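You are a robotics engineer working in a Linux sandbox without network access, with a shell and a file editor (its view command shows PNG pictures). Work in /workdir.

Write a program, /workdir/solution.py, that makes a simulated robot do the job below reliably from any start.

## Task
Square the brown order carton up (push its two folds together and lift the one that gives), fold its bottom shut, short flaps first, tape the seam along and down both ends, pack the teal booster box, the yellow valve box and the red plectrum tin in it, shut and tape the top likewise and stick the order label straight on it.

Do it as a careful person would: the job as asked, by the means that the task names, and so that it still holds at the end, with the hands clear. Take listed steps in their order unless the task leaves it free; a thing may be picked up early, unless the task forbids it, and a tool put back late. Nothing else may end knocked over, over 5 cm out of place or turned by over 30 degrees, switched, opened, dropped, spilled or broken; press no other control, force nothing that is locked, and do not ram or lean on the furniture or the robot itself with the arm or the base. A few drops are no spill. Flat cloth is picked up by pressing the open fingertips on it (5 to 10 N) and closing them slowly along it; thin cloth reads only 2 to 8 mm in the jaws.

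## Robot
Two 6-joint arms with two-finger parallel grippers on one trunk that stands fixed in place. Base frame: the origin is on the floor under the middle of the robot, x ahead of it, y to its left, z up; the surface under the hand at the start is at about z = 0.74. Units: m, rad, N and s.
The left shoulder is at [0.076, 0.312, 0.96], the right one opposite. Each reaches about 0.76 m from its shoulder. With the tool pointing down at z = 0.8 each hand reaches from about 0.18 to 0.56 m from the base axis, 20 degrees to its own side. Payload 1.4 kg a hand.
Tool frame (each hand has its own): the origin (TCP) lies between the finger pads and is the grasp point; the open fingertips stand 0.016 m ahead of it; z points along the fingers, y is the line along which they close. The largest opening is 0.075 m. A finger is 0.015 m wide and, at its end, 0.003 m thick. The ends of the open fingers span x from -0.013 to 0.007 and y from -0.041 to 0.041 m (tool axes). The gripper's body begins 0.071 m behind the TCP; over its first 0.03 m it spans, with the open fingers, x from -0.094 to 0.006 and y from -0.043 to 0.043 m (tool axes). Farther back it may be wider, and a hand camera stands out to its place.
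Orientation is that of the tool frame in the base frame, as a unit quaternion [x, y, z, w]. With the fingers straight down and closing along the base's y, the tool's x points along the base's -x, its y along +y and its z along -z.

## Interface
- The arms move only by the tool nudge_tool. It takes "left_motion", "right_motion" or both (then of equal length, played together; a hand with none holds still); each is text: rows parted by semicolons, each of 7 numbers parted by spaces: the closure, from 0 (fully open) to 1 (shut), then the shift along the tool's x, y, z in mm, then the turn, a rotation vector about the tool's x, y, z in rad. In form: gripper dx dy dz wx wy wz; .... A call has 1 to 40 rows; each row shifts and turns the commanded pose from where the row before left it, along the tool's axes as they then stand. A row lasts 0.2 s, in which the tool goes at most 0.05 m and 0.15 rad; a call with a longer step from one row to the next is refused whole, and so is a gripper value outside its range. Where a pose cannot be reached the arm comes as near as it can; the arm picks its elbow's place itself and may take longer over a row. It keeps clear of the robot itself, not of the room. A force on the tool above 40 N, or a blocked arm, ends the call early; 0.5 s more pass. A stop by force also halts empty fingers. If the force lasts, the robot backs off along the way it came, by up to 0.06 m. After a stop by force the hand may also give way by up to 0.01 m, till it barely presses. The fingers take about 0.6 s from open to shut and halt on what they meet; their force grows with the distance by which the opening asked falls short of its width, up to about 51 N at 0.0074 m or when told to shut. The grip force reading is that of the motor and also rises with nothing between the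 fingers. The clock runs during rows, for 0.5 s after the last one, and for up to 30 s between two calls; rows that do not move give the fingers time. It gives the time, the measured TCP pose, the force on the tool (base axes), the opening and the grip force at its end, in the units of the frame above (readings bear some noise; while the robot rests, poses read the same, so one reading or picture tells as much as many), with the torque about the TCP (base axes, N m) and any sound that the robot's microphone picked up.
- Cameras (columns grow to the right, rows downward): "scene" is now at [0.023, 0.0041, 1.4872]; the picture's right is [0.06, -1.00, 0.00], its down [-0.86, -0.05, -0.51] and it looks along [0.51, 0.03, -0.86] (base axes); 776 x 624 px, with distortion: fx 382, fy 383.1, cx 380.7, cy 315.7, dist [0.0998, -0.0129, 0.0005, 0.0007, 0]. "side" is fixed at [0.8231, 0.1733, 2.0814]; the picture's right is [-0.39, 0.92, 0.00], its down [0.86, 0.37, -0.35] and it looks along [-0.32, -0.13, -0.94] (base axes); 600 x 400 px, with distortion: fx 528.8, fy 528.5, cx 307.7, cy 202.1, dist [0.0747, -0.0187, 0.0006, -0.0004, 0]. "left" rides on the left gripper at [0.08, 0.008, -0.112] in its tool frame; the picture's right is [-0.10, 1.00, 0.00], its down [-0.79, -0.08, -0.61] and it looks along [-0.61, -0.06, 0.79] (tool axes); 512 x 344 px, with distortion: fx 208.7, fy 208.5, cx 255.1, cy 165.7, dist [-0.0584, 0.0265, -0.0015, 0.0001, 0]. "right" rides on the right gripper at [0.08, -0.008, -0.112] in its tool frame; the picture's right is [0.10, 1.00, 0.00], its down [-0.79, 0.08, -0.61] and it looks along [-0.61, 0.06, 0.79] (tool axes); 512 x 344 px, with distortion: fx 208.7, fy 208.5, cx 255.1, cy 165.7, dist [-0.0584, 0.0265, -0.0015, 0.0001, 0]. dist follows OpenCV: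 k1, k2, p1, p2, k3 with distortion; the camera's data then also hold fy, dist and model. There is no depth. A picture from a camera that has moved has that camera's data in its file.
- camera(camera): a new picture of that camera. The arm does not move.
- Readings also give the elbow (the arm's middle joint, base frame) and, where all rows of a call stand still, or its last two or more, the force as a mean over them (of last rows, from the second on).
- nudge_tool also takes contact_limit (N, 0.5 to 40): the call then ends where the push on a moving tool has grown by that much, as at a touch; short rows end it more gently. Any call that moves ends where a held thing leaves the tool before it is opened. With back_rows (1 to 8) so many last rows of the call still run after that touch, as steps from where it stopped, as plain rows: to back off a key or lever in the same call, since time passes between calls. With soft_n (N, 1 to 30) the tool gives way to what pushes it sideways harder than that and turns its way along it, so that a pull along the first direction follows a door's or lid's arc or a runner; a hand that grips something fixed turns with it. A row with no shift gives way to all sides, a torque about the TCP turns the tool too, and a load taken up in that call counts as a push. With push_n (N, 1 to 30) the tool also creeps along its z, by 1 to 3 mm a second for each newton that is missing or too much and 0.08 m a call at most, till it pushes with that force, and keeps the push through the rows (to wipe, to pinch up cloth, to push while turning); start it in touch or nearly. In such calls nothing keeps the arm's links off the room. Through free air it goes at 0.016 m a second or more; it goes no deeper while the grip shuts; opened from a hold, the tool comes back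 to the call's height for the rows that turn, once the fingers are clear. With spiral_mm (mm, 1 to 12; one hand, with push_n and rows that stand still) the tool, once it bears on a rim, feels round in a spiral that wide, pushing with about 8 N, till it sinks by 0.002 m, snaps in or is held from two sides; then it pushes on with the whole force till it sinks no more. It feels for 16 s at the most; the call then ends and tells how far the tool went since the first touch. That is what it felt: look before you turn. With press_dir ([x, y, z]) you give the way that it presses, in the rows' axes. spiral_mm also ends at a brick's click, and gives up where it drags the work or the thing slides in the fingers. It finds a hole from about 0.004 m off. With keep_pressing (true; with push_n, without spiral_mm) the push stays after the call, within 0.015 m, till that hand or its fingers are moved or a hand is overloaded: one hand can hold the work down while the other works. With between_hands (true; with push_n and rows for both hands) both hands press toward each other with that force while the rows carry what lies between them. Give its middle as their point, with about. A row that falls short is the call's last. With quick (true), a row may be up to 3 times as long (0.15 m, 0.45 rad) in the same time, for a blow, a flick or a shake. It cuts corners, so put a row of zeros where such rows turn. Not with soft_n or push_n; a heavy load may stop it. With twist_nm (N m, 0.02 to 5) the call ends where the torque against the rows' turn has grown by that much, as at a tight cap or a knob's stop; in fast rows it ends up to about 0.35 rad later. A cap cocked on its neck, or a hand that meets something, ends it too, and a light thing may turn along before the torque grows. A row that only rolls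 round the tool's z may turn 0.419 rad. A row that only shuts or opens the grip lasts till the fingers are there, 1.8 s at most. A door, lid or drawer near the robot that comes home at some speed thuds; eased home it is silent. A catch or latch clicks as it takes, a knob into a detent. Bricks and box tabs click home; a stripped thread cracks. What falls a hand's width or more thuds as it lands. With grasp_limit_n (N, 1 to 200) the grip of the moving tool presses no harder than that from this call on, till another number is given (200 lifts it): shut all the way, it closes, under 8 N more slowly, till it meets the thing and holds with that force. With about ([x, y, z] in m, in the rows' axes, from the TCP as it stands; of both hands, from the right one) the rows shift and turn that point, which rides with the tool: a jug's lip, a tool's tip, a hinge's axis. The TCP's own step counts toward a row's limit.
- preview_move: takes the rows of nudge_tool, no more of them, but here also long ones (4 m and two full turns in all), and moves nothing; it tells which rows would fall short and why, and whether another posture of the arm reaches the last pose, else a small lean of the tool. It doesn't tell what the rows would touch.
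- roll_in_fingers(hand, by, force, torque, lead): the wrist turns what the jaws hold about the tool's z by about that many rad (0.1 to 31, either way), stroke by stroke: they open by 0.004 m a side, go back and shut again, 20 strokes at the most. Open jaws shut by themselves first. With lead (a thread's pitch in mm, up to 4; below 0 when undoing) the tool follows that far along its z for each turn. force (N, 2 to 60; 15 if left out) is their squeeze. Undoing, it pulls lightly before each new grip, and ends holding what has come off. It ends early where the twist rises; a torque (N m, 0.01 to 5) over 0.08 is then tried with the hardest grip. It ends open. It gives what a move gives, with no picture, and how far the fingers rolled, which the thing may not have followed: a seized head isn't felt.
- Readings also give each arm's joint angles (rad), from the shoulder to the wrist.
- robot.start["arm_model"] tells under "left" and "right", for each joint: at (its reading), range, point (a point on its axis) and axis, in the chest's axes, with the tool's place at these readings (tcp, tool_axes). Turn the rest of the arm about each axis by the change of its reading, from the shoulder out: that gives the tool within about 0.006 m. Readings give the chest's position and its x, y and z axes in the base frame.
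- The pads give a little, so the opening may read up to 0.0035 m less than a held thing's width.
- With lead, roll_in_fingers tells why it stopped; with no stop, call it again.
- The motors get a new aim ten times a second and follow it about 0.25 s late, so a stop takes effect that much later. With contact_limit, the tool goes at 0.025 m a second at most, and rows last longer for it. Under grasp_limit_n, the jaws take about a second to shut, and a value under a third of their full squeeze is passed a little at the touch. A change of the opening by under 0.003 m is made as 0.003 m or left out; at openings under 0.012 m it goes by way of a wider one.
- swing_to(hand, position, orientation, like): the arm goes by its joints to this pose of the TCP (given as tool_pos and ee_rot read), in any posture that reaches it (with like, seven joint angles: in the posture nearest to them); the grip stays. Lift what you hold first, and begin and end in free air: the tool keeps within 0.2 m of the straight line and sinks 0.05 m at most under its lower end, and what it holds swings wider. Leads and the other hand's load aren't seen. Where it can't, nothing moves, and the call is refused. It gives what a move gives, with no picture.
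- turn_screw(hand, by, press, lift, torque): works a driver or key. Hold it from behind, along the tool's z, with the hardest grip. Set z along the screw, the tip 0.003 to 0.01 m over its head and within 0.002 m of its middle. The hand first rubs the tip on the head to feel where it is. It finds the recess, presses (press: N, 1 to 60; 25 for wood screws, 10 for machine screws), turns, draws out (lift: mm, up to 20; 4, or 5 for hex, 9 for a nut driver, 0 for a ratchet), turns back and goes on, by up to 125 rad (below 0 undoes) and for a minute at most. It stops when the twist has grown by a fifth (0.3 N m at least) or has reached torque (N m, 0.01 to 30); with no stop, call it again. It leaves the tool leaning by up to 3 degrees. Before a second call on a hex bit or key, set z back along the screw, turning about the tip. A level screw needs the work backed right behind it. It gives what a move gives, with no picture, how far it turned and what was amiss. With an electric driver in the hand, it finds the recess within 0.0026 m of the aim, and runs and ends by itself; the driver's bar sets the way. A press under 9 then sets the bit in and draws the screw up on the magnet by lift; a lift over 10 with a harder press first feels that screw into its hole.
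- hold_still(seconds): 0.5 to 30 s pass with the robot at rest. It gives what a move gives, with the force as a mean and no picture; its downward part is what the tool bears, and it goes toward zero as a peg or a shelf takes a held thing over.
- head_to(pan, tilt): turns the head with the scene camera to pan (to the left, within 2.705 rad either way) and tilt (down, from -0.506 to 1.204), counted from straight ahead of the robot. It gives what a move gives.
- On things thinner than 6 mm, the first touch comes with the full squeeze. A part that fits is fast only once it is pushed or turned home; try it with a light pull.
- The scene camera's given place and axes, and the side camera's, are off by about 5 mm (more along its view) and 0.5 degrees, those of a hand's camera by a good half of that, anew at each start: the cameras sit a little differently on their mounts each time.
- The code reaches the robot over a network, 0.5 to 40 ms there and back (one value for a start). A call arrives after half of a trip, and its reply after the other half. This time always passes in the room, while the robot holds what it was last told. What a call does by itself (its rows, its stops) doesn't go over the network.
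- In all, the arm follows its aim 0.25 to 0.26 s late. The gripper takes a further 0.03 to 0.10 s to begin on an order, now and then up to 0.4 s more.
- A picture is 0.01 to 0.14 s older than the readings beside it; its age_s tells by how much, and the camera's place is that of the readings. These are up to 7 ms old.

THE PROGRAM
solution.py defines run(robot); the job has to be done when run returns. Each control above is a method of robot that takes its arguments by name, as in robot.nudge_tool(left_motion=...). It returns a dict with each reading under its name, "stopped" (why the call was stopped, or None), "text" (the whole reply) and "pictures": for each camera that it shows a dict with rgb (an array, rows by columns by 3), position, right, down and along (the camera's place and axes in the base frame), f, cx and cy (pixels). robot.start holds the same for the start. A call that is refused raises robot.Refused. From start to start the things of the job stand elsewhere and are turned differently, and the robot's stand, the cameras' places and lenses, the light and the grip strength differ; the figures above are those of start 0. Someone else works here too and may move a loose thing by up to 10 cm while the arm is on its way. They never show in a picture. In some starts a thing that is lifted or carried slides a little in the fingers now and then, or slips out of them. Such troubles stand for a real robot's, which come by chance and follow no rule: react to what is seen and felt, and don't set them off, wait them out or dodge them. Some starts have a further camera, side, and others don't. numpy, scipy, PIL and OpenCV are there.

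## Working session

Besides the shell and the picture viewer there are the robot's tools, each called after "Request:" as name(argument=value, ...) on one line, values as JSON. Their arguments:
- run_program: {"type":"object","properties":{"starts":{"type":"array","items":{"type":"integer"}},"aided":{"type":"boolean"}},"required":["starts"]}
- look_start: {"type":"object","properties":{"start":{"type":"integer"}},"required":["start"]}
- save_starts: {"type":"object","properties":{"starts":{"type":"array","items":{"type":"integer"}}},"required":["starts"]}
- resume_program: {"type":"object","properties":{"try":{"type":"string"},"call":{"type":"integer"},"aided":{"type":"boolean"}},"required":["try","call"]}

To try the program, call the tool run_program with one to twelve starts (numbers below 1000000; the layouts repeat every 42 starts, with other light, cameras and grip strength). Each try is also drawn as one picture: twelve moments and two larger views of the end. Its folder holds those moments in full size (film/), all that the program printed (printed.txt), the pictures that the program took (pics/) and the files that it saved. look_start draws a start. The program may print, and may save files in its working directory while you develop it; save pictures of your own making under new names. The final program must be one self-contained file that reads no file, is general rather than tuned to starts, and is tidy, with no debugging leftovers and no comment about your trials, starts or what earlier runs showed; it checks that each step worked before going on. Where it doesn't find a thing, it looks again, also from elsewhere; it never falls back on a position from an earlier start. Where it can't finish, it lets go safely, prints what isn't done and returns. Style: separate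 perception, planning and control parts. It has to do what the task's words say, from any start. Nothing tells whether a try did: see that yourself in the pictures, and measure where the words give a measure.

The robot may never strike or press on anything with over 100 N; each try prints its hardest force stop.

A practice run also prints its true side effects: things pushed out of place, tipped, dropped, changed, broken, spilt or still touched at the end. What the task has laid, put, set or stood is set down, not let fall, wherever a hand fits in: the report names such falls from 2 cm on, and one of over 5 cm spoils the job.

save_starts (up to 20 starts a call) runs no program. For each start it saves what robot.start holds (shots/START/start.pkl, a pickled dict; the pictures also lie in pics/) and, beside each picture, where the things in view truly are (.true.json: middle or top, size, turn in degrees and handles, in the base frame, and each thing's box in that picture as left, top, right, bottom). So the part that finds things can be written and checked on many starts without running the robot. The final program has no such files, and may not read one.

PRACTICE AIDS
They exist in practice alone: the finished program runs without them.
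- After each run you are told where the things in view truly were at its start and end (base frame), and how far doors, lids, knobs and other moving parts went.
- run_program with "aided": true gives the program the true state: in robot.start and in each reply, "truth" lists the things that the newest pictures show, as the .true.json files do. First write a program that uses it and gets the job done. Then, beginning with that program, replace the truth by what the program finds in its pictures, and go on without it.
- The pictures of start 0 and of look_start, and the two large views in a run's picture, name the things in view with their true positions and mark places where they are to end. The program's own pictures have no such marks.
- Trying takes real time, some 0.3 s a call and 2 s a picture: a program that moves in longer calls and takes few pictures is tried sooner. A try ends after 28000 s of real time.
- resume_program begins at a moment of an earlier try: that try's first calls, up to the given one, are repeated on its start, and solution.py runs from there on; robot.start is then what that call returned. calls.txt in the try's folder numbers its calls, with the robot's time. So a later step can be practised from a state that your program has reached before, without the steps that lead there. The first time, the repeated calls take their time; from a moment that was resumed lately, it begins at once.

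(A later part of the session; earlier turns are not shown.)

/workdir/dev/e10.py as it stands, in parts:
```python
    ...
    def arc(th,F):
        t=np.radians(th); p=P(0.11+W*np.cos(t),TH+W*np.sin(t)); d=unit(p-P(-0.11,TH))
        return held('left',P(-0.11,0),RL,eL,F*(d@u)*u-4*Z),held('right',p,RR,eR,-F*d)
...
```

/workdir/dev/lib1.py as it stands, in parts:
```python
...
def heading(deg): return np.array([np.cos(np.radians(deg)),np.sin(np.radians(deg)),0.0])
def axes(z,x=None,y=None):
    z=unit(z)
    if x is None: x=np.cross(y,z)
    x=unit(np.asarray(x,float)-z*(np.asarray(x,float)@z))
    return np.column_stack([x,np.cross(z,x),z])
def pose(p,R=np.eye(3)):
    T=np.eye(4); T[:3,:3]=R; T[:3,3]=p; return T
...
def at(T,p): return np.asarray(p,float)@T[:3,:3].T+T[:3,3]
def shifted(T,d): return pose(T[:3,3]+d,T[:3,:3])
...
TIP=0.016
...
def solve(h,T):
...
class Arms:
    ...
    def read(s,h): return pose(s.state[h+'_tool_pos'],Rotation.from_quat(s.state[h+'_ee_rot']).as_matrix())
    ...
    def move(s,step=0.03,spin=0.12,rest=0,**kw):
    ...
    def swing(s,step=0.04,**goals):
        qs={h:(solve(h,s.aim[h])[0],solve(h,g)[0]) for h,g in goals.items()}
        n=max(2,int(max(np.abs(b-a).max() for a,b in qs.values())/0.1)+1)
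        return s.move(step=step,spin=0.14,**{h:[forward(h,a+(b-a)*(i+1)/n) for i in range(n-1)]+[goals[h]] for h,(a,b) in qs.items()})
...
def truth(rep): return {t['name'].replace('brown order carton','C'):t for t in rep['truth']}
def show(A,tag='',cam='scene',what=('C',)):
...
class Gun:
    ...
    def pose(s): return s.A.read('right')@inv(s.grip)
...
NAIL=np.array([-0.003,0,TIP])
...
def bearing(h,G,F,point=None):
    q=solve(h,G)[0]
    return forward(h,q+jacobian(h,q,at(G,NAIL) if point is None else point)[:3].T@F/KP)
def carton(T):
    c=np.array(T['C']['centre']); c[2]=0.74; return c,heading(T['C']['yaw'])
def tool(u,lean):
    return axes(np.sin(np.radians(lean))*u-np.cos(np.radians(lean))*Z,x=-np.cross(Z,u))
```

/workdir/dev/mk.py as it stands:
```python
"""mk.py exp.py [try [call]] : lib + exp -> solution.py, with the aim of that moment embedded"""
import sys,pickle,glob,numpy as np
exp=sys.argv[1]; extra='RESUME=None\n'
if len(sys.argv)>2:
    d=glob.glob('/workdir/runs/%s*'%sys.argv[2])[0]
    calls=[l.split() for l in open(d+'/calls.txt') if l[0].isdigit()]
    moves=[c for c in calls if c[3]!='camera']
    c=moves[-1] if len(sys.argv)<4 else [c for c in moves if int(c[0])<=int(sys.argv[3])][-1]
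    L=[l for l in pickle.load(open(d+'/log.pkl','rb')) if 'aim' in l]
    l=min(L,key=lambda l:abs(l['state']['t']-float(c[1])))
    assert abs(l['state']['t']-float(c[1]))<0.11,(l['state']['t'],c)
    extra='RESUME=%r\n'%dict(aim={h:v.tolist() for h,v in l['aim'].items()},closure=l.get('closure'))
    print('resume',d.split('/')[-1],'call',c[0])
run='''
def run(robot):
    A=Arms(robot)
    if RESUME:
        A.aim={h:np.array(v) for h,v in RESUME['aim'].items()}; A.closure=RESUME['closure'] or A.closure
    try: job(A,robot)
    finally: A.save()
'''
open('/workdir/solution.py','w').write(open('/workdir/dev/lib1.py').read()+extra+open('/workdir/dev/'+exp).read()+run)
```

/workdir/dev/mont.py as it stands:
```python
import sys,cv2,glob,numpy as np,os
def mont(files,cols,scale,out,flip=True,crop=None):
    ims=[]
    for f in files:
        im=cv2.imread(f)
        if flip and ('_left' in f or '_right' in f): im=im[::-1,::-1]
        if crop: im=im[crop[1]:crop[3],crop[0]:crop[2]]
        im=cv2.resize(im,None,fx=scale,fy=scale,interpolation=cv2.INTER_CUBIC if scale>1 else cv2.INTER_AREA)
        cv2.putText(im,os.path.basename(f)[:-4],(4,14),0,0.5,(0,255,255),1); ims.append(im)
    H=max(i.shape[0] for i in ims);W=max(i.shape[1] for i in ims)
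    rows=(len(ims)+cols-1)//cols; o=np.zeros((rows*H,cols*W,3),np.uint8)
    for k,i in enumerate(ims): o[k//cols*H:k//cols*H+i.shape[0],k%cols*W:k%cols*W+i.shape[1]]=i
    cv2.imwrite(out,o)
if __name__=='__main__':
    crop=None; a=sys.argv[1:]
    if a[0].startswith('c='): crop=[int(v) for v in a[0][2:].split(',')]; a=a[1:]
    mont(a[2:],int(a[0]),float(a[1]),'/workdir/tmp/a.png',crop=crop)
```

```bash
cd /workdir; cat > dev/e12.py <<'E'
L,W,H,FL,TH=.22,.15,.10,.075,.0035
def held(h,p,R,off,F):
    return bearing(h,pose(p-R@off,R),F,p)
def job(A,robot):
    def state(tag):
        T=show(A,tag); a,b=at(A.read('left'),eL),at(A.read('right'),eR); print('    tips',a,b); return T
    c,u=np.array([0.463,0.086,0.74]),heading(-90)
    P=lambda a,z: c+a*u+z*Z
    w=0.012; RL,RR=tool(u,30),tool(u,-30); A.closure['right']=1-w/0.075
    eL=NAIL-0.003*Y; eR=NAIL+(w/2+0.003)*Y; O=np.zeros(3)
    robot.camera(camera='right'); robot.camera(camera='left')
    def corner(th,M,pre,lean):
        t=np.radians(th); rad=np.cos(t)*u+np.sin(t)*Z; tan=-np.sin(t)*u+np.cos(t)*Z
        return held('right',P(0.11,TH)+W*rad,tool(u,-lean),eR,M/W*tan-pre*rad)
    c=c+0.07*u
    A.move(step=0.01,left=held('left',P(-0.11,0),RL,eL,6*u-2*Z),right=corner(95,0.84,4,30)); state('shift')
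    A.move(step=0.01,right=corner(95,0.84,10,25)); state('pre')
    A.move(step=0.02,left=[held('left',P(-0.13,0.02),RL,eL,O),held('left',P(-0.24,0.2),RL,eL,O)]); state('left off')
    for th in (110,125,140):
        A.move(step=0.01,right=corner(th,0.84,8,25-(th-95)*0.5)); state(th)
    robot.camera(camera='right')
    robot.hold_still(seconds=20); state('held')
    A.move(step=0.01,right=[corner(th,M,4,10) for th,M in ((125,.6),(110,.35),(95,0.1))]); state('back')
    A.move(step=0.02,right=held('right',P(0.14,0.2),RR,eR,O)); state('free')
E
python3 dev/mk.py e12.py 024 26
```

```text
resume 024_start8 call 26
```

Request:
resume_program(try="024_start8", call=26, aided=true)

```text
start 8: the program ran to its end; ended at 59 s after 21 calls; force stops 1, the hardest at 40 N; side effects: none; picture: runs/027_start8/film.png
truly, at the start (base frame, m): brown order carton middle [0.465, 0.09, 0.742], turned -90.0 degrees; teal booster box middle [0.403, 0.35, 0.765], turned -90.0 degrees; brown order carton inside top [0.42, 0.09, 0.818], turned -90.0 degrees; yellow valve box middle [0.486, 0.35, 0.764], turned -90.0 degrees; red plectrum tin middle [0.568, 0.35, 0.755], turned -90.0 degrees; order label middle [0.669, -0.15, 0.815], turned -90.0 degrees; brown order carton back bottom flap middle [0.376, -0.06, 0.751], turned to 0.0 degrees (shut 90.0, open 0.0); brown order carton front bottom flap middle [0.376, 0.09, 0.742], turned to 0.0 degrees (shut 90.0, open 0.0); brown order carton left bottom flap middle [0.38, 0.125, 0.748], turned to 0.0 degrees (shut 90.0, open 0.0); brown order carton back wall middle [0.465, -0.06, 0.751], turned to 178.0 degrees (shut 90.0, open 0.0); order tray middle [0.485, 0.35, 0.746], turned -90.0 degrees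; brown order carton left wall middle [0.465, 0.125, 0.748], turned to 2.0 degrees (shut 90.0, open 0.0); brown order carton back top flap middle [0.554, -0.06, 0.751], turned to 0.0 degrees (shut 90.0, open 0.0); brown order carton left top flap middle [0.55, 0.125, 0.748], turned to 0.0 degrees (shut 90.0, open 0.0); brown order carton front top flap middle [0.554, 0.09, 0.742], turned to 0.0 degrees (shut 90.0, open 0.0); red tape gun middle [0.496, -0.3, 0.769], turned 0.0 degrees
truly, at the end (base frame, m): brown order carton middle [0.456, 0.128, 0.742], turned -94.0 degrees; teal booster box middle [0.403, 0.35, 0.765], turned -90.0 degrees; brown order carton inside top [0.412, 0.131, 0.818], turned -94.0 degrees; yellow valve box middle [0.486, 0.35, 0.764], turned -90.0 degrees; red plectrum tin middle [0.568, 0.35, 0.755], turned -90.0 degrees; order label middle [0.669, -0.15, 0.815], turned -90.0 degrees; brown order carton back wall middle [0.447, -0.012, 0.799], turned to 159.1 degrees (shut 90.0, open 0.0); brown order carton right wall middle [0.444, -0.053, 0.769], turned to 20.9 degrees (shut 90.0, open 0.0); brown order carton right top flap middle [0.529, -0.058, 0.769], turned to -0.0 degrees (shut 90.0, open 0.0); brown order carton back top flap middle [0.536, -0.018, 0.799], turned to 0.0 degrees (shut 90.0, open 0.0); brown order carton left wall middle [0.459, 0.168, 0.772], turned to 20.9 degrees (shut 90.0, open 0.0); brown order carton left bottom flap middle [0.374, 0.174, 0.772], turned to 0.1 degrees (shut 90.0, open 0.0); order tray middle [0.485, 0.35, 0.746], turned -90.0 degrees; brown order carton left top flap middle [0.543, 0.163, 0.772], turned to 0.1 degrees (shut 90.0, open 0.0); brown order carton right bottom flap middle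 [0.36, -0.047, 0.769], turned to -0.0 degrees (shut 90.0, open 0.0); brown order carton back bottom flap middle [0.358, -0.006, 0.799], turned to 0.0 degrees (shut 90.0, open 0.0)
truly, parts that move: brown order carton back bottom flap turns from 90 (shut) to 0 (open) degrees: 0 at the start, 0 to 0 on the way, 0 at the end; brown order carton front bottom flap turns from 90 (shut) to 0 (open) degrees: 0 at the start, 0 to 0 on the way, 0 at the end; brown order carton left bottom flap turns from 90 (shut) to 0 (open) degrees: 0 at the start, 0 to 0.1 on the way, 0.1 at the end; brown order carton back wall turns from 90 (shut) to 0 (open) degrees: 178 at the start, 83.7 to 178 on the way, 159.1 at the end; brown order carton left wall turns from 90 (shut) to 0 (open) degrees: 2 at the start, 2 to 96.3 on the way, 20.9 at the end; brown order carton back top flap turns from 90 (shut) to 0 (open) degrees: 0 at the start, 0 to 0 on the way, 0 at the end; brown order carton left top flap turns from 90 (shut) to 0 (open) degrees: 0 at the start, 0 to 0.1 on the way, 0.1 at the end; brown order carton front top flap turns from 90 (shut) to 0 (open) degrees: 0 at the start, 0 to 0 on the way, 0 at the end
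  ! stopped in row 7 (left hand): the force on the tool passed its limit at 40 N (the readings are from after the stop); the commanded pose is now the measured one
shift t 24.6 C [0.466, 0.064, 0.742] -91.0 0 lw=91 rw=91 FL [-2.6, 0.6, -0.1] FR [-8.3, -4.0, -0.9]
    tips [0.469 0.176 0.741] [ 0.464 -0.025  0.907]
pre t 26.6 C [0.465, 0.065, 0.742] -91.0 0 lw=78 rw=78 FL [-3.2, -0.4, 0.8] FR [-1.1, -2.4, 10.2]
    tips [0.469 0.177 0.741] [ 0.464 -0.06   0.897]
left off t 29.8 C [0.46, 0.115, 0.742] -90.0 0 lw=35 rw=35 FL [-1.9, -0.6, -2.5] FR [0.7, -0.5, 2.7]
    tips [0.465 0.259 0.931] [ 0.46  -0.071  0.868]
110 t 31.1 C [0.46, 0.115, 0.742] -90.0 0 lw=35 rw=35 FL [-1.4, -2.0, -2.3] FR [-10.1, -5.3, 0.0]
    tips [0.461 0.259 0.932] [ 0.459 -0.036  0.857]
125 t 32.5 C [0.46, 0.116, 0.742] -90.0 0 lw=33 rw=33 FL [-1.5, -1.1, -2.6] FR [-10.0, -6.6, -0.8]
    tips [0.461 0.259 0.932] [ 0.462 -0.014  0.833]
  ! out of reach right -0.055 [0.588 1.373 0.276 1.591 1.607 0.593]
140 t 33.9 C [0.46, 0.132, 0.742] -90.0 0 lw=22 rw=22 FL [-0.4, -0.5, -2.4] FR [-4.5, -3.9, -0.4]
    tips [0.461 0.259 0.932] [ 0.463 -0.001  0.808]
held t 33.9 C [0.46, 0.132, 0.742] -90.0 0 lw=22 rw=22 FL [-0.4, -0.5, -2.4] FR [-4.5, -3.9, -0.4]
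    tips [0.461 0.259 0.932] [ 0.463 -0.001  0.808]
  ! out of reach right -0.023 [0.574 1.281 0.422 1.504 1.574 0.577]
back t 58.0 C [0.456, 0.128, 0.742] -94.0 0 lw=21 rw=21 FL [-0.9, 0.4, -1.8] FR [11.7, 4.1, 0.8]
    tips [0.462 0.259 0.934] [ 0.463 -0.084  0.87 ]
free t 59.4 C [0.456, 0.128, 0.742] -94.0 0 lw=21 rw=21 FL [-1.1, -0.2, -1.2] FR [10.4, 0.3, 1.9]
    tips [0.462 0.259 0.934] [ 0.468 -0.129  0.928]
```

```bash
cd /workdir; ls runs/027_start8/pics | grep png | tr '\n' ' '; python3 dev/mont.py 2 1.2 $(ls runs/027_start8/pics/*_right.png runs/027_start8/pics/*_left.png | head -3)
```

```text
032_right.png 033_left.png 035_scene.png 037_scene.png 039_scene.png 041_scene.png 043_scene.png 045_scene.png 046_right.png 049_scene.png 051_scene.png 053_scene.png 
```

View /workdir/tmp/a.png

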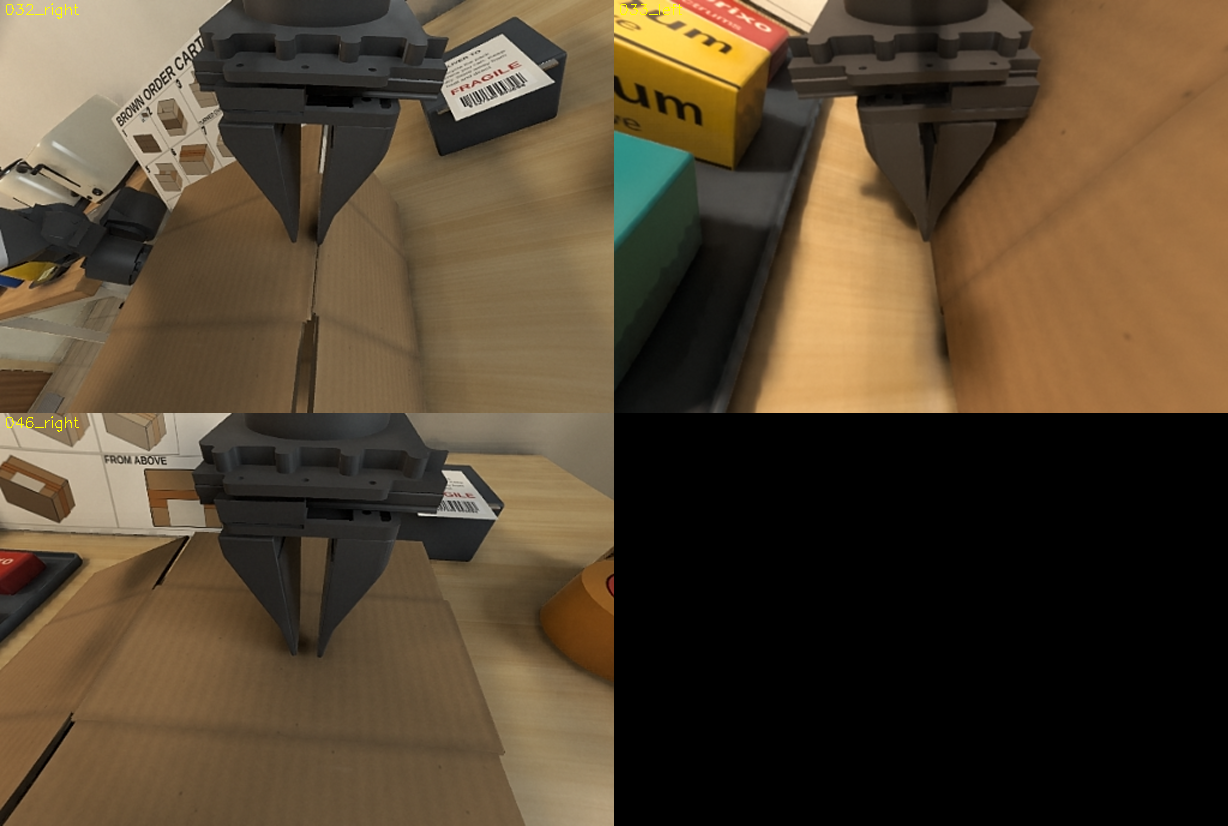

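```bash
cd /workdir
cat > dev/e12.py <<'E'
L,W,H,FL,TH=.22,.15,.10,.075,.0035
def held(h,p,R,off,F):
    return bearing(h,pose(p-R@off,R),F,p)
def job(A,robot):
    def state(tag):
        T=show(A,tag); a,b=at(A.read('left'),eL),at(A.read('right'),NAIL); print('    tips',a,b); return T
    c,u=np.array([0.463,0.086,0.74]),heading(-90)
    P=lambda a,z: c+a*u+z*Z
    RL=tool(u,30)
    eL=NAIL-0.003*Y; O=np.zeros(3)
    def corner(th,M,pre,w):
        t=np.radians(th); p=np.radians(max(55,th/2)); rad=np.cos(t)*u+np.sin(t)*Z; tan=-np.sin(t)*u+np.cos(t)*Z
        b=w*np.cos(p)/np.sin(t); R=tool(u,np.degrees(p)-90)
        G=pose(P(0.11,TH)+(W-b)*rad-TH*tan-R@(NAIL-w/2*Y),R)
        return bearing('right',G,M/(W-b/2)*tan-pre*rad)
    for w in (0.03,0.05):
        A.closure['right']=1-w/0.075; A.move(step=0.005,right=corner(90,0.84,2,w))
    state('V'); robot.camera(camera='right')
    A.move(step=0.01,left=held('left',P(-0.11,0.012),RL,eL,5*u))
    c=c+0.07*u
    A.move(step=0.01,left=held('left',P(-0.11,0.012),RL,eL,7*u),right=corner(90,0.84,1,w)); T=state('shift')
    c,u=carton(T)
    A.move(step=0.01,right=corner(95,0.9,12,w)); state('pre')
    A.move(step=0.02,left=[held('left',P(-0.13,0.02),RL,eL,O),held('left',P(-0.27,0.2),RL,eL,O)]); state('left off')
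    for th in (110,125,140):
        A.move(step=0.01,right=corner(th,1.0,10,w)); state(th)
    robot.camera(camera='right')
    robot.hold_still(seconds=25); state('held')
    A.move(step=0.01,right=[corner(th,M,4,w) for th,M in ((125,.6),(110,.35),(95,0.1))]); state('back')
    A.move(step=0.02,right=held('right',P(0.16,0.2),tool(u,-35),NAIL,O)); state('free')
E
python3 dev/mk.py e12.py 024 26
```

```text
resume 024_start8 call 26
```

Request:
resume_program(try="024_start8", call=26, aided=true)

```text
start 8: the program ran to its end; ended at 68 s after 24 calls; force stops 0; side effects: none; picture: runs/028_start8/film.png
truly, at the start (base frame, m): brown order carton middle [0.465, 0.09, 0.742], turned -90.0 degrees; teal booster box middle [0.403, 0.35, 0.765], turned -90.0 degrees; brown order carton inside top [0.42, 0.09, 0.818], turned -90.0 degrees; yellow valve box middle [0.486, 0.35, 0.764], turned -90.0 degrees; red plectrum tin middle [0.568, 0.35, 0.755], turned -90.0 degrees; order label middle [0.669, -0.15, 0.815], turned -90.0 degrees; brown order carton back bottom flap middle [0.376, -0.06, 0.751], turned to 0.0 degrees (shut 90.0, open 0.0); brown order carton front bottom flap middle [0.376, 0.09, 0.742], turned to 0.0 degrees (shut 90.0, open 0.0); brown order carton left bottom flap middle [0.38, 0.125, 0.748], turned to 0.0 degrees (shut 90.0, open 0.0); brown order carton back wall middle [0.465, -0.06, 0.751], turned to 178.0 degrees (shut 90.0, open 0.0); order tray middle [0.485, 0.35, 0.746], turned -90.0 degrees; brown order carton left wall middle [0.465, 0.125, 0.748], turned to 2.0 degrees (shut 90.0, open 0.0); brown order carton back top flap middle [0.554, -0.06, 0.751], turned to 0.0 degrees (shut 90.0, open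 0.0); brown order carton left top flap middle [0.55, 0.125, 0.748], turned to 0.0 degrees (shut 90.0, open 0.0); brown order carton front top flap middle [0.554, 0.09, 0.742], turned to 0.0 degrees (shut 90.0, open 0.0); red tape gun middle [0.496, -0.3, 0.769], turned 0.0 degrees
truly, at the end (base frame, m): brown order carton middle [0.465, -0.083, 0.742], turned -90.0 degrees; teal booster box middle [0.403, 0.35, 0.765], turned -90.0 degrees; yellow valve box middle [0.486, 0.35, 0.764], turned -90.0 degrees; red plectrum tin middle [0.568, 0.35, 0.755], turned -90.0 degrees; order label middle [0.669, -0.15, 0.815], turned -90.0 degrees; brown order carton back wall middle [0.465, -0.069, 0.895], turned to 85.0 degrees (shut 90.0, open 0.0); brown order carton right wall middle [0.466, -0.188, 0.819], turned to 95.0 degrees (shut 90.0, open 0.0); brown order carton back bottom flap middle [0.376, -0.07, 0.895], turned to 0.0 degrees (shut 90.0, open 0.0); brown order carton back top flap middle [0.554, -0.069, 0.895], turned to 0.0 degrees (shut 90.0, open 0.0); brown order carton right bottom flap middle [0.381, -0.189, 0.818], turned to 0.0 degrees (shut 90.0, open 0.0); brown order carton right top flap middle [0.551, -0.187, 0.818], turned to 0.0 degrees (shut 90.0, open 0.0); order tray middle [0.485, 0.35, 0.746], turned -90.0 degrees; brown order carton left wall middle [0.464, 0.036, 0.818], turned to 95.0 degrees (shut 90.0, open 0.0); brown order carton front bottom flap middle [0.376, -0.083, 0.742], turned to 0.1 degrees (shut 90.0, open 0.0); red tape gun middle [0.495, -0.305, 0.769], turned -2.0 degrees; brown order carton left bottom flap middle [0.379, 0.035, 0.818], turned to -0.0 degrees (shut 90.0, open 0.0)
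truly, parts that move: brown order carton back bottom flap turns from 90 (shut) to 0 (open) degrees: 0 at the start, 0 to 0 on the way, 0 at the end; brown order carton front bottom flap turns from 90 (shut) to 0 (open) degrees: 0 at the start, 0 to 0.1 on the way, 0.1 at the end; brown order carton left bottom flap turns from 90 (shut) to 0 (open) degrees: 0 at the start, 0 to 0 on the way, -0 at the end; brown order carton back wall turns from 90 (shut) to 0 (open) degrees: 178 at the start, 45 to 178 on the way, 85 at the end; brown order carton left wall turns from 90 (shut) to 0 (open) degrees: 2 at the start, 2 to 135 on the way, 95 at the end; brown order carton back top flap turns from 90 (shut) to 0 (open) degrees: 0 at the start, 0 to 0 on the way, 0 at the end; brown order carton left top flap turns from 90 (shut) to 0 (open) degrees: 0 at the start, 0 to 4 on the way, 1.1 at the end; brown order carton front top flap turns from 90 (shut) to 0 (open) degrees: 0 at the start, 0 to 0 on the way, 0 at the end
V t 24.9 C [0.463, 0.086, 0.742] -91.0 0 lw=97 rw=97 FL [1.1, 3.8, 2.8] FR [-0.3, -2.2, 6.9]
    tips [0.466 0.194 0.74 ] [0.461 0.017 0.912]
shift t 28.2 C [0.464, 0.017, 0.744] -89.0 1 lt=4 lw=100 rw=100 FL [2.0, 6.7, -3.6] FR [6.6, -2.1, 8.0]
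    tips [0.463 0.124 0.745] [ 0.465 -0.049  0.911]
pre t 30.0 C [0.464, 0.016, 0.744] -89.0 1 lt=4 lw=100 rw=100 FL [2.5, 7.6, -3.8] FR [-4.7, -5.4, 16.3]
    tips [0.463 0.124 0.745] [ 0.465 -0.049  0.907]
left off t 33.6 C [0.464, 0.016, 0.742] -89.0 0 lw=106 rw=106 FL [-3.9, -1.8, -2.4] FR [-4.3, 1.1, 13.6]
    tips [0.464 0.283 0.937] [ 0.465 -0.033  0.904]
110 t 34.7 C [0.464, 0.016, 0.742] -89.0 0 lw=119 rw=119 FL [-3.1, -1.6, -1.2] FR [-4.4, 2.9, 10.9]
    tips [0.46  0.283 0.938] [ 0.458 -0.003  0.892]
125 t 36.0 C [0.464, -0.01, 0.742] -88.0 0 lw=135 rw=135 FL [-3.7, -2.5, -1.5] FR [-6.8, -0.2, 10.6]
    tips [0.46  0.283 0.938] [0.463 0.009 0.864]
140 t 37.1 C [0.464, -0.01, 0.742] -88.0 0 lw=135 rw=135 FL [-3.8, -2.2, -1.0] FR [-5.5, -3.1, 17.3]
    tips [0.46  0.283 0.938] [0.467 0.015 0.858]
held t 37.1 C [0.464, -0.01, 0.742] -88.0 0 lw=135 rw=135 FL [-3.8, -2.2, -1.0] FR [-5.5, -3.1, 17.3]
    tips [0.46  0.283 0.938] [0.467 0.015 0.858]
back t 66.0 C [0.465, -0.071, 0.742] -89.0 0 lw=135 rw=135 FL [-1.4, -0.2, -1.6] FR [9.1, 3.7, 3.1]
    tips [0.461 0.284 0.939] [ 0.466 -0.054  0.869]
free t 67.8 C [0.465, -0.083, 0.742] -90.0 0 lw=95 rw=95 FL [-2.0, -1.6, -0.4] FR [0.8, 0.1, -1.7]
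    tips [0.461 0.284 0.939] [ 0.466 -0.14   0.926]
```

```bash
cd /workdir
cat dev/s2.py; cat dev/s1.py; cat dev/e2.py
```

```text
exec(open('/workdir/dev/lib1.py').read())
def sq(h,c,half,gam,beta,yaw=0,inside=1):
    a=heading(90+yaw); f=heading(yaw); m=a*side(h); w=f*np.cos(np.radians(beta))-Z*np.sin(np.radians(beta))
    g=np.radians(gam); R=axes(np.cos(g)*m+np.sin(g)*w,x=inside*(np.sin(g)*m-np.cos(g)*w))
    return pose(c-half*m-R@[0.007,0,0.016],R)
for inside in (1,-1):
  for half,z0,z1,zm in ((.11,.815,.865,.91),(.075,.865,.85,.92),(.075,.85,.815,.92)):
    print('inside',inside,'half',half)
    for x in (.30,.35,.40,.45,.5):
        out=[]
        for y in (0,.06,.12):
            best=(-9,)
            for gam in (20,30,40,50,60,70):
                for b0 in (0,10,20,30,40,50):
                    m=min(solve(h,sq(h,np.array([x,y,z]),half,gam,b0+db,0,inside))[1] for h in HANDS for z,db in((z0,0),(zm,20),(zm,45),(zm,70),(z1,90)))
                    best=max(best,(round(float(m),2),gam,b0))
            out.append(best)
        print(x,out)
import sys; sys.path.insert(0,'/workdir/dev')
from lib0 import *
import kin
Z=np.array([0,0,1.])
def gunR(T,lam):
    l=np.radians(lam); x=-np.sin(l)*T-np.cos(l)*Z; y=-np.cos(l)*T+np.sin(l)*Z
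    return np.column_stack([x,y,np.cross(x,y)])
def grip(psi,rev=False,under=False):
    s,c=np.sin(np.radians(psi)),np.cos(np.radians(psi))
    z=np.array([s,0,-c]); y=np.array([0,1.,0])*(-1 if rev else 1)
    return np.column_stack([np.cross(y,z),y,z])
ROLLER=np.array([.2355,-.0335,0])
def seg(p,a,b):
    d=b-a; t=np.clip(((p-a)*d).sum(-1)/(d*d).sum(-1),0,1); return np.linalg.norm(p-a-t[...,None]*d,axis=-1)
def clear(h,p,R,extra=()):
    q,reach,P=kin.ik(h,p,R)
    x,z=R[...,0],R[...,2]
    pts=[(P['W'],.04),(P['J4'],.045),(p-.1*z-.044*x,.055),(p-.112*z+.08*x,.025)]+list(extra)
    c=[]
    for k,(pt,r) in enumerate(pts):
        c.append(np.hypot(np.maximum(pt[...,0]-.165,0),np.maximum(pt[...,2]-.86,0))-r)
        c.append(seg(pt,P['S']-np.array([0,0,.1]),P['S'])-r-.05)
        c.append(seg(pt,P['S'],P['E'])-r-.04)
        if k>1: c.append(seg(pt,P['E'],P['J4'])-r-.035)
    return np.min(c,0)
def score(h,C,T,G,gx,top):
    best=[]
    for s,dz,lams in ((-.122,-.05,range(-10,45,10)),(-.11,.012,range(-10,45,10)),(0,.012,range(-10,70,10)),(.122,0,range(45,90,10)),(.122,-.05,range(55,100,10)),(.122,-.05,[25])):
        m=[]
        for lam in lams:
            Rg=gunR(T,lam); c=C+s*T+(top+dz)*Z
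            p=c+Rg@(np.array([gx,0,0])-ROLLER); R=np.broadcast_to(Rg@G,p.shape[:-1]+(3,3))
            m.append(np.minimum(kin.margin(h,p,R),6*clear(h,p,R,[(c+Rg@(np.array([-.05,0,0])-ROLLER),.02)])))
        best.append(np.max(m,0))
    return np.min(best,0)
if __name__=='__main__':
    X,Y=np.meshgrid(np.arange(.30,.52,.02),np.arange(-.2,.16,.02),indexing='ij'); C=np.stack([X,Y,0*X],-1)
    for h,rev,psis in (('right',False,(0,20,35,50)),('right',True,(0,30,50)),('left',True,(0,30,50)),('left',False,(30,50))):
      for psi in psis:
        out=[]
        for az in (0,30,60,90,105,120,135,150,165,180,195,210,240,270):
            T=np.array([np.cos(np.radians(az)),np.sin(np.radians(az)),0])
            m=np.minimum(score(h,C,T,grip(psi,rev),.035,.847),score(h,C,T,grip(psi,rev),.035,.918))
            i=np.unravel_index(m.argmax(),m.shape)
            if m[i]>0.03: out.append('az%d:%.2f@(%.2f,%.2f)n%d'%(az,m[i],X[i],Y[i],(m>0.08).sum()))
        print(h,rev,psi,*out)
def run(robot):
    A=Arms(robot)
    try: job(A,robot)
    finally: A.save()
def job(A,robot):
    G0=pose([0.402,-0.317,0.769])
    nat=gun_grip(0.03,10,False); rev=gun_grip(0.025,20,True)
    A.closure['right']=0.2
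    A.swing(right=shifted(G0@nat,0.1*Z)); A.move(right=G0@nat); A.settle(right=G0@nat); A.grip(right=1)
    A.move(right=shifted(G0@nat,0.06*Z),step=0.015); print(A.err('right',shifted(G0@nat,0.06*Z)))
    show(A,'lift',what=['red tape gun'])
    G1=pose(np.array([0.50,-0.285,0.769])-turn(Z,52)@ROLL,turn(Z,52))
    A.move(right=shifted(G1@nat,0.06*Z),step=0.02,spin=0.08); A.move(right=G1@nat,step=0.01); A.settle(right=G1@nat)
    G1=A.read('right')@inv(nat); print(G1[:3])
    A.grip(right=0.2); A.move(right=shifted(G1@nat,0.09*Z))
    G1=pose([*G1[:2,3],0.769],turn(Z,np.degrees(np.arctan2(G1[1,0],G1[0,0]))))
    A.swing(right=shifted(G1@rev,0.09*Z)); A.move(right=G1@rev); A.settle(right=G1@rev); print(A.err('right',G1@rev))
    show(A,'regrasp',cam='right',what=['red tape gun'])
    A.grip(right=1); print(A.width('right'))
    A.move(right=shifted(G1@rev,0.16*Z),step=0.015); print(A.err('right',shifted(G1@rev,0.16*Z)))
    show(A,'lift',what=['red tape gun'])
    T=heading(170)
    G=gun_at(np.array([0.50,-0.08,0.86]),T,20)@rev
    A.swing(right=G,step=0.025); print(A.err('right',G)); A.settle(right=G); print(A.err('right',G),A.joints('right'))
    show(A,'ready',what=['red tape gun'])

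    A.closure['left']=0
    RL=turn(Y,-20)@DOWN
    A.swing(left=tip_pose([0.42,0.08,0.80],RL)); A.move(left=tip_pose([0.42,0.08,0.715],RL),step=0.015)
    def go(x,z,lam,tag,**kw):
        G=gun_at(np.array([0.50,-0.08,0])+T*x+z*Z,T,lam)@rev
        A.move(right=A.aim['right']@inv(go.G)@G,step=0.01,spin=0.06,**kw); go.G=G
        print(tag,'roller',at(A.read('right')@inv(rev),ROLLER),repr(A.state['text'][-90:]) if 'sound' in A.state['text'] else '')
        show(A,tag,what=['red tape gun'])
    go.G=G
    go(0,0.80,20,'near'); go(0,0.765,20,'touch'); go(0,0.74,20,'press'); go(0.04,0.74,20,'roll'); go(0.09,0.74,20,'roll'); go(0.09,0.80,20,'lift')
```

```bash
cd /workdir; cat >> dev/lib1.py <<'E'
L,W,H,FL,TH=.22,.15,.10,.075,.0035
O=np.zeros(3)
def held(h,p,R,off,F=O):
    return bearing(h,pose(p-R@off,R),F,p)
def clasp_tool(m,w,gam,inside=-1):
    g=np.radians(gam); return axes(np.cos(g)*m+np.sin(g)*w,x=inside*(np.sin(g)*m-np.cos(g)*w))
def cstate(A,tag):
    T=truth(A.robot.camera(camera='scene')); c=T.get('C',{})
    print(tag,'t',A.state['t'],c.get('centre'),c.get('yaw'),c.get('tilt'),' '.join('%s%s=%.0f'%(k.split()[1][0],k.split()[2][0],v['now']) for k,v in sorted(T.items()) if k.startswith('C ') and 'now' in v and abs(v['now'])>2.5 and k not in('C back wall','C right wall')),'F',A.state['left_wrist_force'],A.state['right_wrist_force'])
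    A.log.append(dict(tag='truth',truth=T)); return T
E
cat > dev/e13.py <<'E'
def job(A,robot):
    state=lambda tag: cstate(A,tag)
    c,u=np.array([0.463,0.086,0.74]),heading(-90)
    P=lambda a,z: c+a*u+z*Z
    RL=tool(u,30); eL=NAIL-0.003*Y
    def corner(th,M,pre,w):
        t=np.radians(th); p=np.radians(max(55,th/2)); rad=np.cos(t)*u+np.sin(t)*Z; tan=-np.sin(t)*u+np.cos(t)*Z
        b=w*np.cos(p)/np.sin(t); R=tool(u,np.degrees(p)-90)
        G=pose(P(0.11,TH)+(W-b)*rad-TH*tan-R@(NAIL-w/2*Y),R)
        return bearing('right',G,M/(W-b/2)*tan-pre*Z)
    for w in (0.03,0.05):
        A.closure['right']=1-w/0.075; A.move(step=0.005,right=corner(90,0.4,2,w))
    A.move(step=0.01,left=held('left',P(-0.11,0.015),RL,eL,2*u))
    c=c+0.07*u
    A.move(step=0.01,left=held('left',P(-0.11,0.015),RL,eL,4*u),right=corner(90,0.4,0,w)); T=state('shift')
    c,u=carton(T)
    A.move(step=0.01,right=corner(95,0.4,6,w))
    A.move(step=0.03,left=[held('left',P(-0.13,0.02),RL,eL),held('left',P(-0.27,0.2),RL,eL)]); state('left off')
    A.move(step=0.01,right=[corner(th,0.4,5,w) for th in (110,125,135)]); state('over')
    robot.hold_still(seconds=9)
    A.move(step=0.01,right=[shifted(corner(th,0.1,0,w),0.012*Z) for th in (125,110,95)]); state('back')
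    A.move(step=0.02,right=held('right',P(0.16,0.2),tool(u,-35),NAIL)); T=state('free')
    c,u=carton(T); v=np.cross(Z,u); C=c+(W/2+TH)*Z
    A.closure.update(left=0,right=0)
    edge=np.array([-0.013,0,TIP])
    def clasp(C,beta,gap,F):
        w=np.cos(np.radians(beta))*v-np.sin(np.radians(beta))*Z; out={}
        for h,m in (('left',u),('right',-u)):
            out[h]=held(h,C-(L/2+TH+gap)*m,clasp_tool(m,w,35),edge,F*m+(0.6*Z if F else 0))
        return out
    def chainmove(items,**kw): return A.move(left=[i['left'] for i in items],right=[i['right'] for i in items],**kw)
    b0=35
    print([[round(solve(h,g)[1],2) for h,g in clasp(C+dz*Z,b0+db,0,0).items()] for dz,db in ((0.12,0),(0,0),(0.09,0),(0.09,45),(0.09,90),(0.05,90))])
    A.swing(**clasp(C+0.10*Z,b0,0.04,0)); A.move(**clasp(C,b0,0.03,0)); state('ready')
    A.move(step=0.01,**clasp(C,b0,0,7)); state('clasp')
    C2=np.array([0.42,0,0.91])
    A.move(step=0.015,**clasp(C+0.05*Z,b0,0,7)); state('lift')
    chainmove([clasp(C2,b0+d,0,7) for d in (15,30,45)],step=0.015,spin=0.08); state('45')
    chainmove([clasp(C2,b0+d,0,7) for d in (60,75,90)],step=0.015,spin=0.08); state('90')
    C2[2]=0.865
    A.move(step=0.01,**clasp(C2,b0+90,0,7)); state('down')
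    A.move(step=0.01,**clasp(C2,b0+90,0.03,0)); state('open')
E
python3 dev/mk.py e13.py 024 26
```

```text
resume 024_start8 call 26
```

Request:
resume_program(try="024_start8", call=26, aided=true)

```text
start 8: the program ran to its end; ended at 68 s after 30 calls; force stops 0; side effects: mo carton back is still touched; picture: runs/029_start8/film.png
truly, at the start (base frame, m): brown order carton middle [0.465, 0.09, 0.742], turned -90.0 degrees; teal booster box middle [0.403, 0.35, 0.765], turned -90.0 degrees; brown order carton inside top [0.42, 0.09, 0.818], turned -90.0 degrees; yellow valve box middle [0.486, 0.35, 0.764], turned -90.0 degrees; red plectrum tin middle [0.568, 0.35, 0.755], turned -90.0 degrees; order label middle [0.669, -0.15, 0.815], turned -90.0 degrees; brown order carton back bottom flap middle [0.376, -0.06, 0.751], turned to 0.0 degrees (shut 90.0, open 0.0); brown order carton front bottom flap middle [0.376, 0.09, 0.742], turned to 0.0 degrees (shut 90.0, open 0.0); brown order carton left bottom flap middle [0.38, 0.125, 0.748], turned to 0.0 degrees (shut 90.0, open 0.0); brown order carton back wall middle [0.465, -0.06, 0.751], turned to 178.0 degrees (shut 90.0, open 0.0); order tray middle [0.485, 0.35, 0.746], turned -90.0 degrees; brown order carton left wall middle [0.465, 0.125, 0.748], turned to 2.0 degrees (shut 90.0, open 0.0); brown order carton back top flap middle [0.554, -0.06, 0.751], turned to 0.0 degrees (shut 90.0, open 0.0); brown order carton left top flap middle [0.55, 0.125, 0.748], turned to 0.0 degrees (shut 90.0, open 0.0); brown order carton front top flap middle [0.554, 0.09, 0.742], turned to 0.0 degrees (shut 90.0, open 0.0); red tape gun middle [0.496, -0.3, 0.769], turned 0.0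 degrees
truly, at the end (base frame, m): brown order carton middle [0.453, -0.013, 0.742], turned -89.0 degrees; teal booster box middle [0.403, 0.35, 0.765], turned -90.0 degrees; yellow valve box middle [0.486, 0.35, 0.764], turned -90.0 degrees; red plectrum tin middle [0.568, 0.35, 0.755], turned -90.0 degrees; order label middle [0.669, -0.15, 0.815], turned -90.0 degrees; brown order carton right wall middle [0.454, -0.116, 0.818], turned to 96.6 degrees (shut 90.0, open 0.0); brown order carton left wall middle [0.451, 0.108, 0.818], turned to 96.6 degrees (shut 90.0, open 0.0); brown order carton back wall middle [0.453, 0.005, 0.894], turned to 83.4 degrees (shut 90.0, open 0.0); brown order carton left bottom flap middle [0.366, 0.106, 0.818], turned to 0.6 degrees (shut 90.0, open 0.0); brown order carton right bottom flap middle [0.369, -0.116, 0.818], turned to 1.4 degrees (shut 90.0, open 0.0); brown order carton back bottom flap middle [0.364, 0.003, 0.894], turned to 0.0 degrees (shut 90.0, open 0.0); brown order carton right top flap middle [0.539, -0.115, 0.818], turned to 0.2 degrees (shut 90.0, open 0.0); brown order carton back top flap middle [0.541, 0.006, 0.894], turned to 0.0 degrees (shut 90.0, open 0.0); brown order carton left top flap middle [0.536, 0.108, 0.818], turned to 1.2 degrees (shut 90.0, open 0.0); brown order carton front bottom flap middle [0.364, -0.014, 0.742], turned to 0.2 degrees (shut 90.0, open 0.0); red tape gun middle [0.495, -0.305, 0.769], turned -2.0 degrees
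truly, parts that move: brown order carton back bottom flap turns from 90 (shut) to 0 (open) degrees: 0 at the start, 0 to 0 on the way, 0 at the end; brown order carton front bottom flap turns from 90 (shut) to 0 (open) degrees: 0 at the start, 0 to 0.2 on the way, 0.2 at the end; brown order carton left bottom flap turns from 90 (shut) to 0 (open) degrees: 0 at the start, 0 to 3.8 on the way, 0.6 at the end; brown order carton back wall turns from 90 (shut) to 0 (open) degrees: 178 at the start, 45 to 178 on the way, 83.4 at the end; brown order carton left wall turns from 90 (shut) to 0 (open) degrees: 2 at the start, 2 to 135 on the way, 96.6 at the end; brown order carton back top flap turns from 90 (shut) to 0 (open) degrees: 0 at the start, 0 to 0 on the way, 0 at the end; brown order carton left top flap turns from 90 (shut) to 0 (open) degrees: 0 at the start, 0 to 5.7 on the way, 1.2 at the end; brown order carton front top flap turns from 90 (shut) to 0 (open) degrees: 0 at the start, 0 to 0 on the way, 0 at the end
shift t 28.4 [0.463, 0.023, 0.744] -87.0 1 lt=3 lw=95 F [4.9, 4.3, -3.9] [7.7, 0.3, 9.0]
left off t 32.2 [0.463, 0.023, 0.742] -87.0 0 lw=99 F [-0.4, -0.7, -2.5] [-6.6, -1.4, 9.9]
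over t 34.9 [0.463, 0.011, 0.742] -87.0 0 lw=135 F [-0.1, -0.6, -1.3] [-8.7, -5.2, 8.0]
back t 47.8 [0.465, -0.022, 0.742] -88.0 0 lw=117 F [0.2, -0.1, -1.4] [8.9, 3.9, 2.7]
free t 49.3 [0.465, -0.022, 0.742] -88.0 0 lw=92 F [-1.0, 0.4, -1.2] [-1.6, -0.3, -2.5]
[[np.float64(0.6), np.float64(0.54)], [np.float64(0.39), np.float64(0.54)], [np.float64(0.56), np.float64(0.54)], [np.float64(0.65), np.float64(0.57)], [np.float64(-0.11), np.float64(-0.58)], [np.float64(0.02), np.float64(-0.43)]]
ready t 55.7 [0.465, -0.022, 0.742] -88.0 0 lw=92 F [-0.3, 1.8, 2.6] [0.9, -2.3, 2.7]
clasp t 57.6 [0.476, -0.016, 0.742] -83.0 0 lw=86 F [-5.2, 7.3, 5.3] [-0.7, -6.3, 3.8]
lift t 59.0 [0.478, -0.017, 0.764] -84.0 11 lw=99 F [0.1, 5.2, -4.3] [3.4, -5.7, -4.6]
45 t 62.2 [0.455, -0.016, 0.762] -92.0 11 lb=4 lw=104 F [-6.1, 0.5, -1.1] [-5.9, -0.7, -0.3]
  ! out of reach right -0.136 [ 0.162  0.928  1.019  1.672  0.464 -1.424]
90 t 65.1 [0.45, -0.012, 0.742] -90.0 0 lw=92 F [-8.1, -0.1, 0.7] [-8.6, -0.3, 1.0]
  ! out of reach right -0.106 [ 0.162  0.936  1.041  1.642  0.464 -1.424]
down t 66.7 [0.45, -0.012, 0.742] -90.0 0 lw=92 F [-2.0, 3.9, 13.7] [-1.8, -3.7, 14.1]
  ! out of reach right -0.097 [ 0.062  1.003  1.083  1.633  0.596 -1.531]
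open t 68.5 [0.453, -0.013, 0.742] -89.0 0 lw=97 F [-6.0, -7.5, 11.6] [-13.4, 11.8, 12.0]
```

```bash
cd /workdir; ls runs/029_start8/pics | grep png | tr '\n' ' '; python3 dev/mont.py c=270,220,600,440 3 1.3 $(ls runs/029_start8/pics/*_scene.png | tail -7 | head -6)
```

```text
037_scene.png 040_scene.png 042_scene.png 046_scene.png 048_scene.png 052_scene.png 054_scene.png 056_scene.png 058_scene.png 060_scene.png 062_scene.png 064_scene.png 
```

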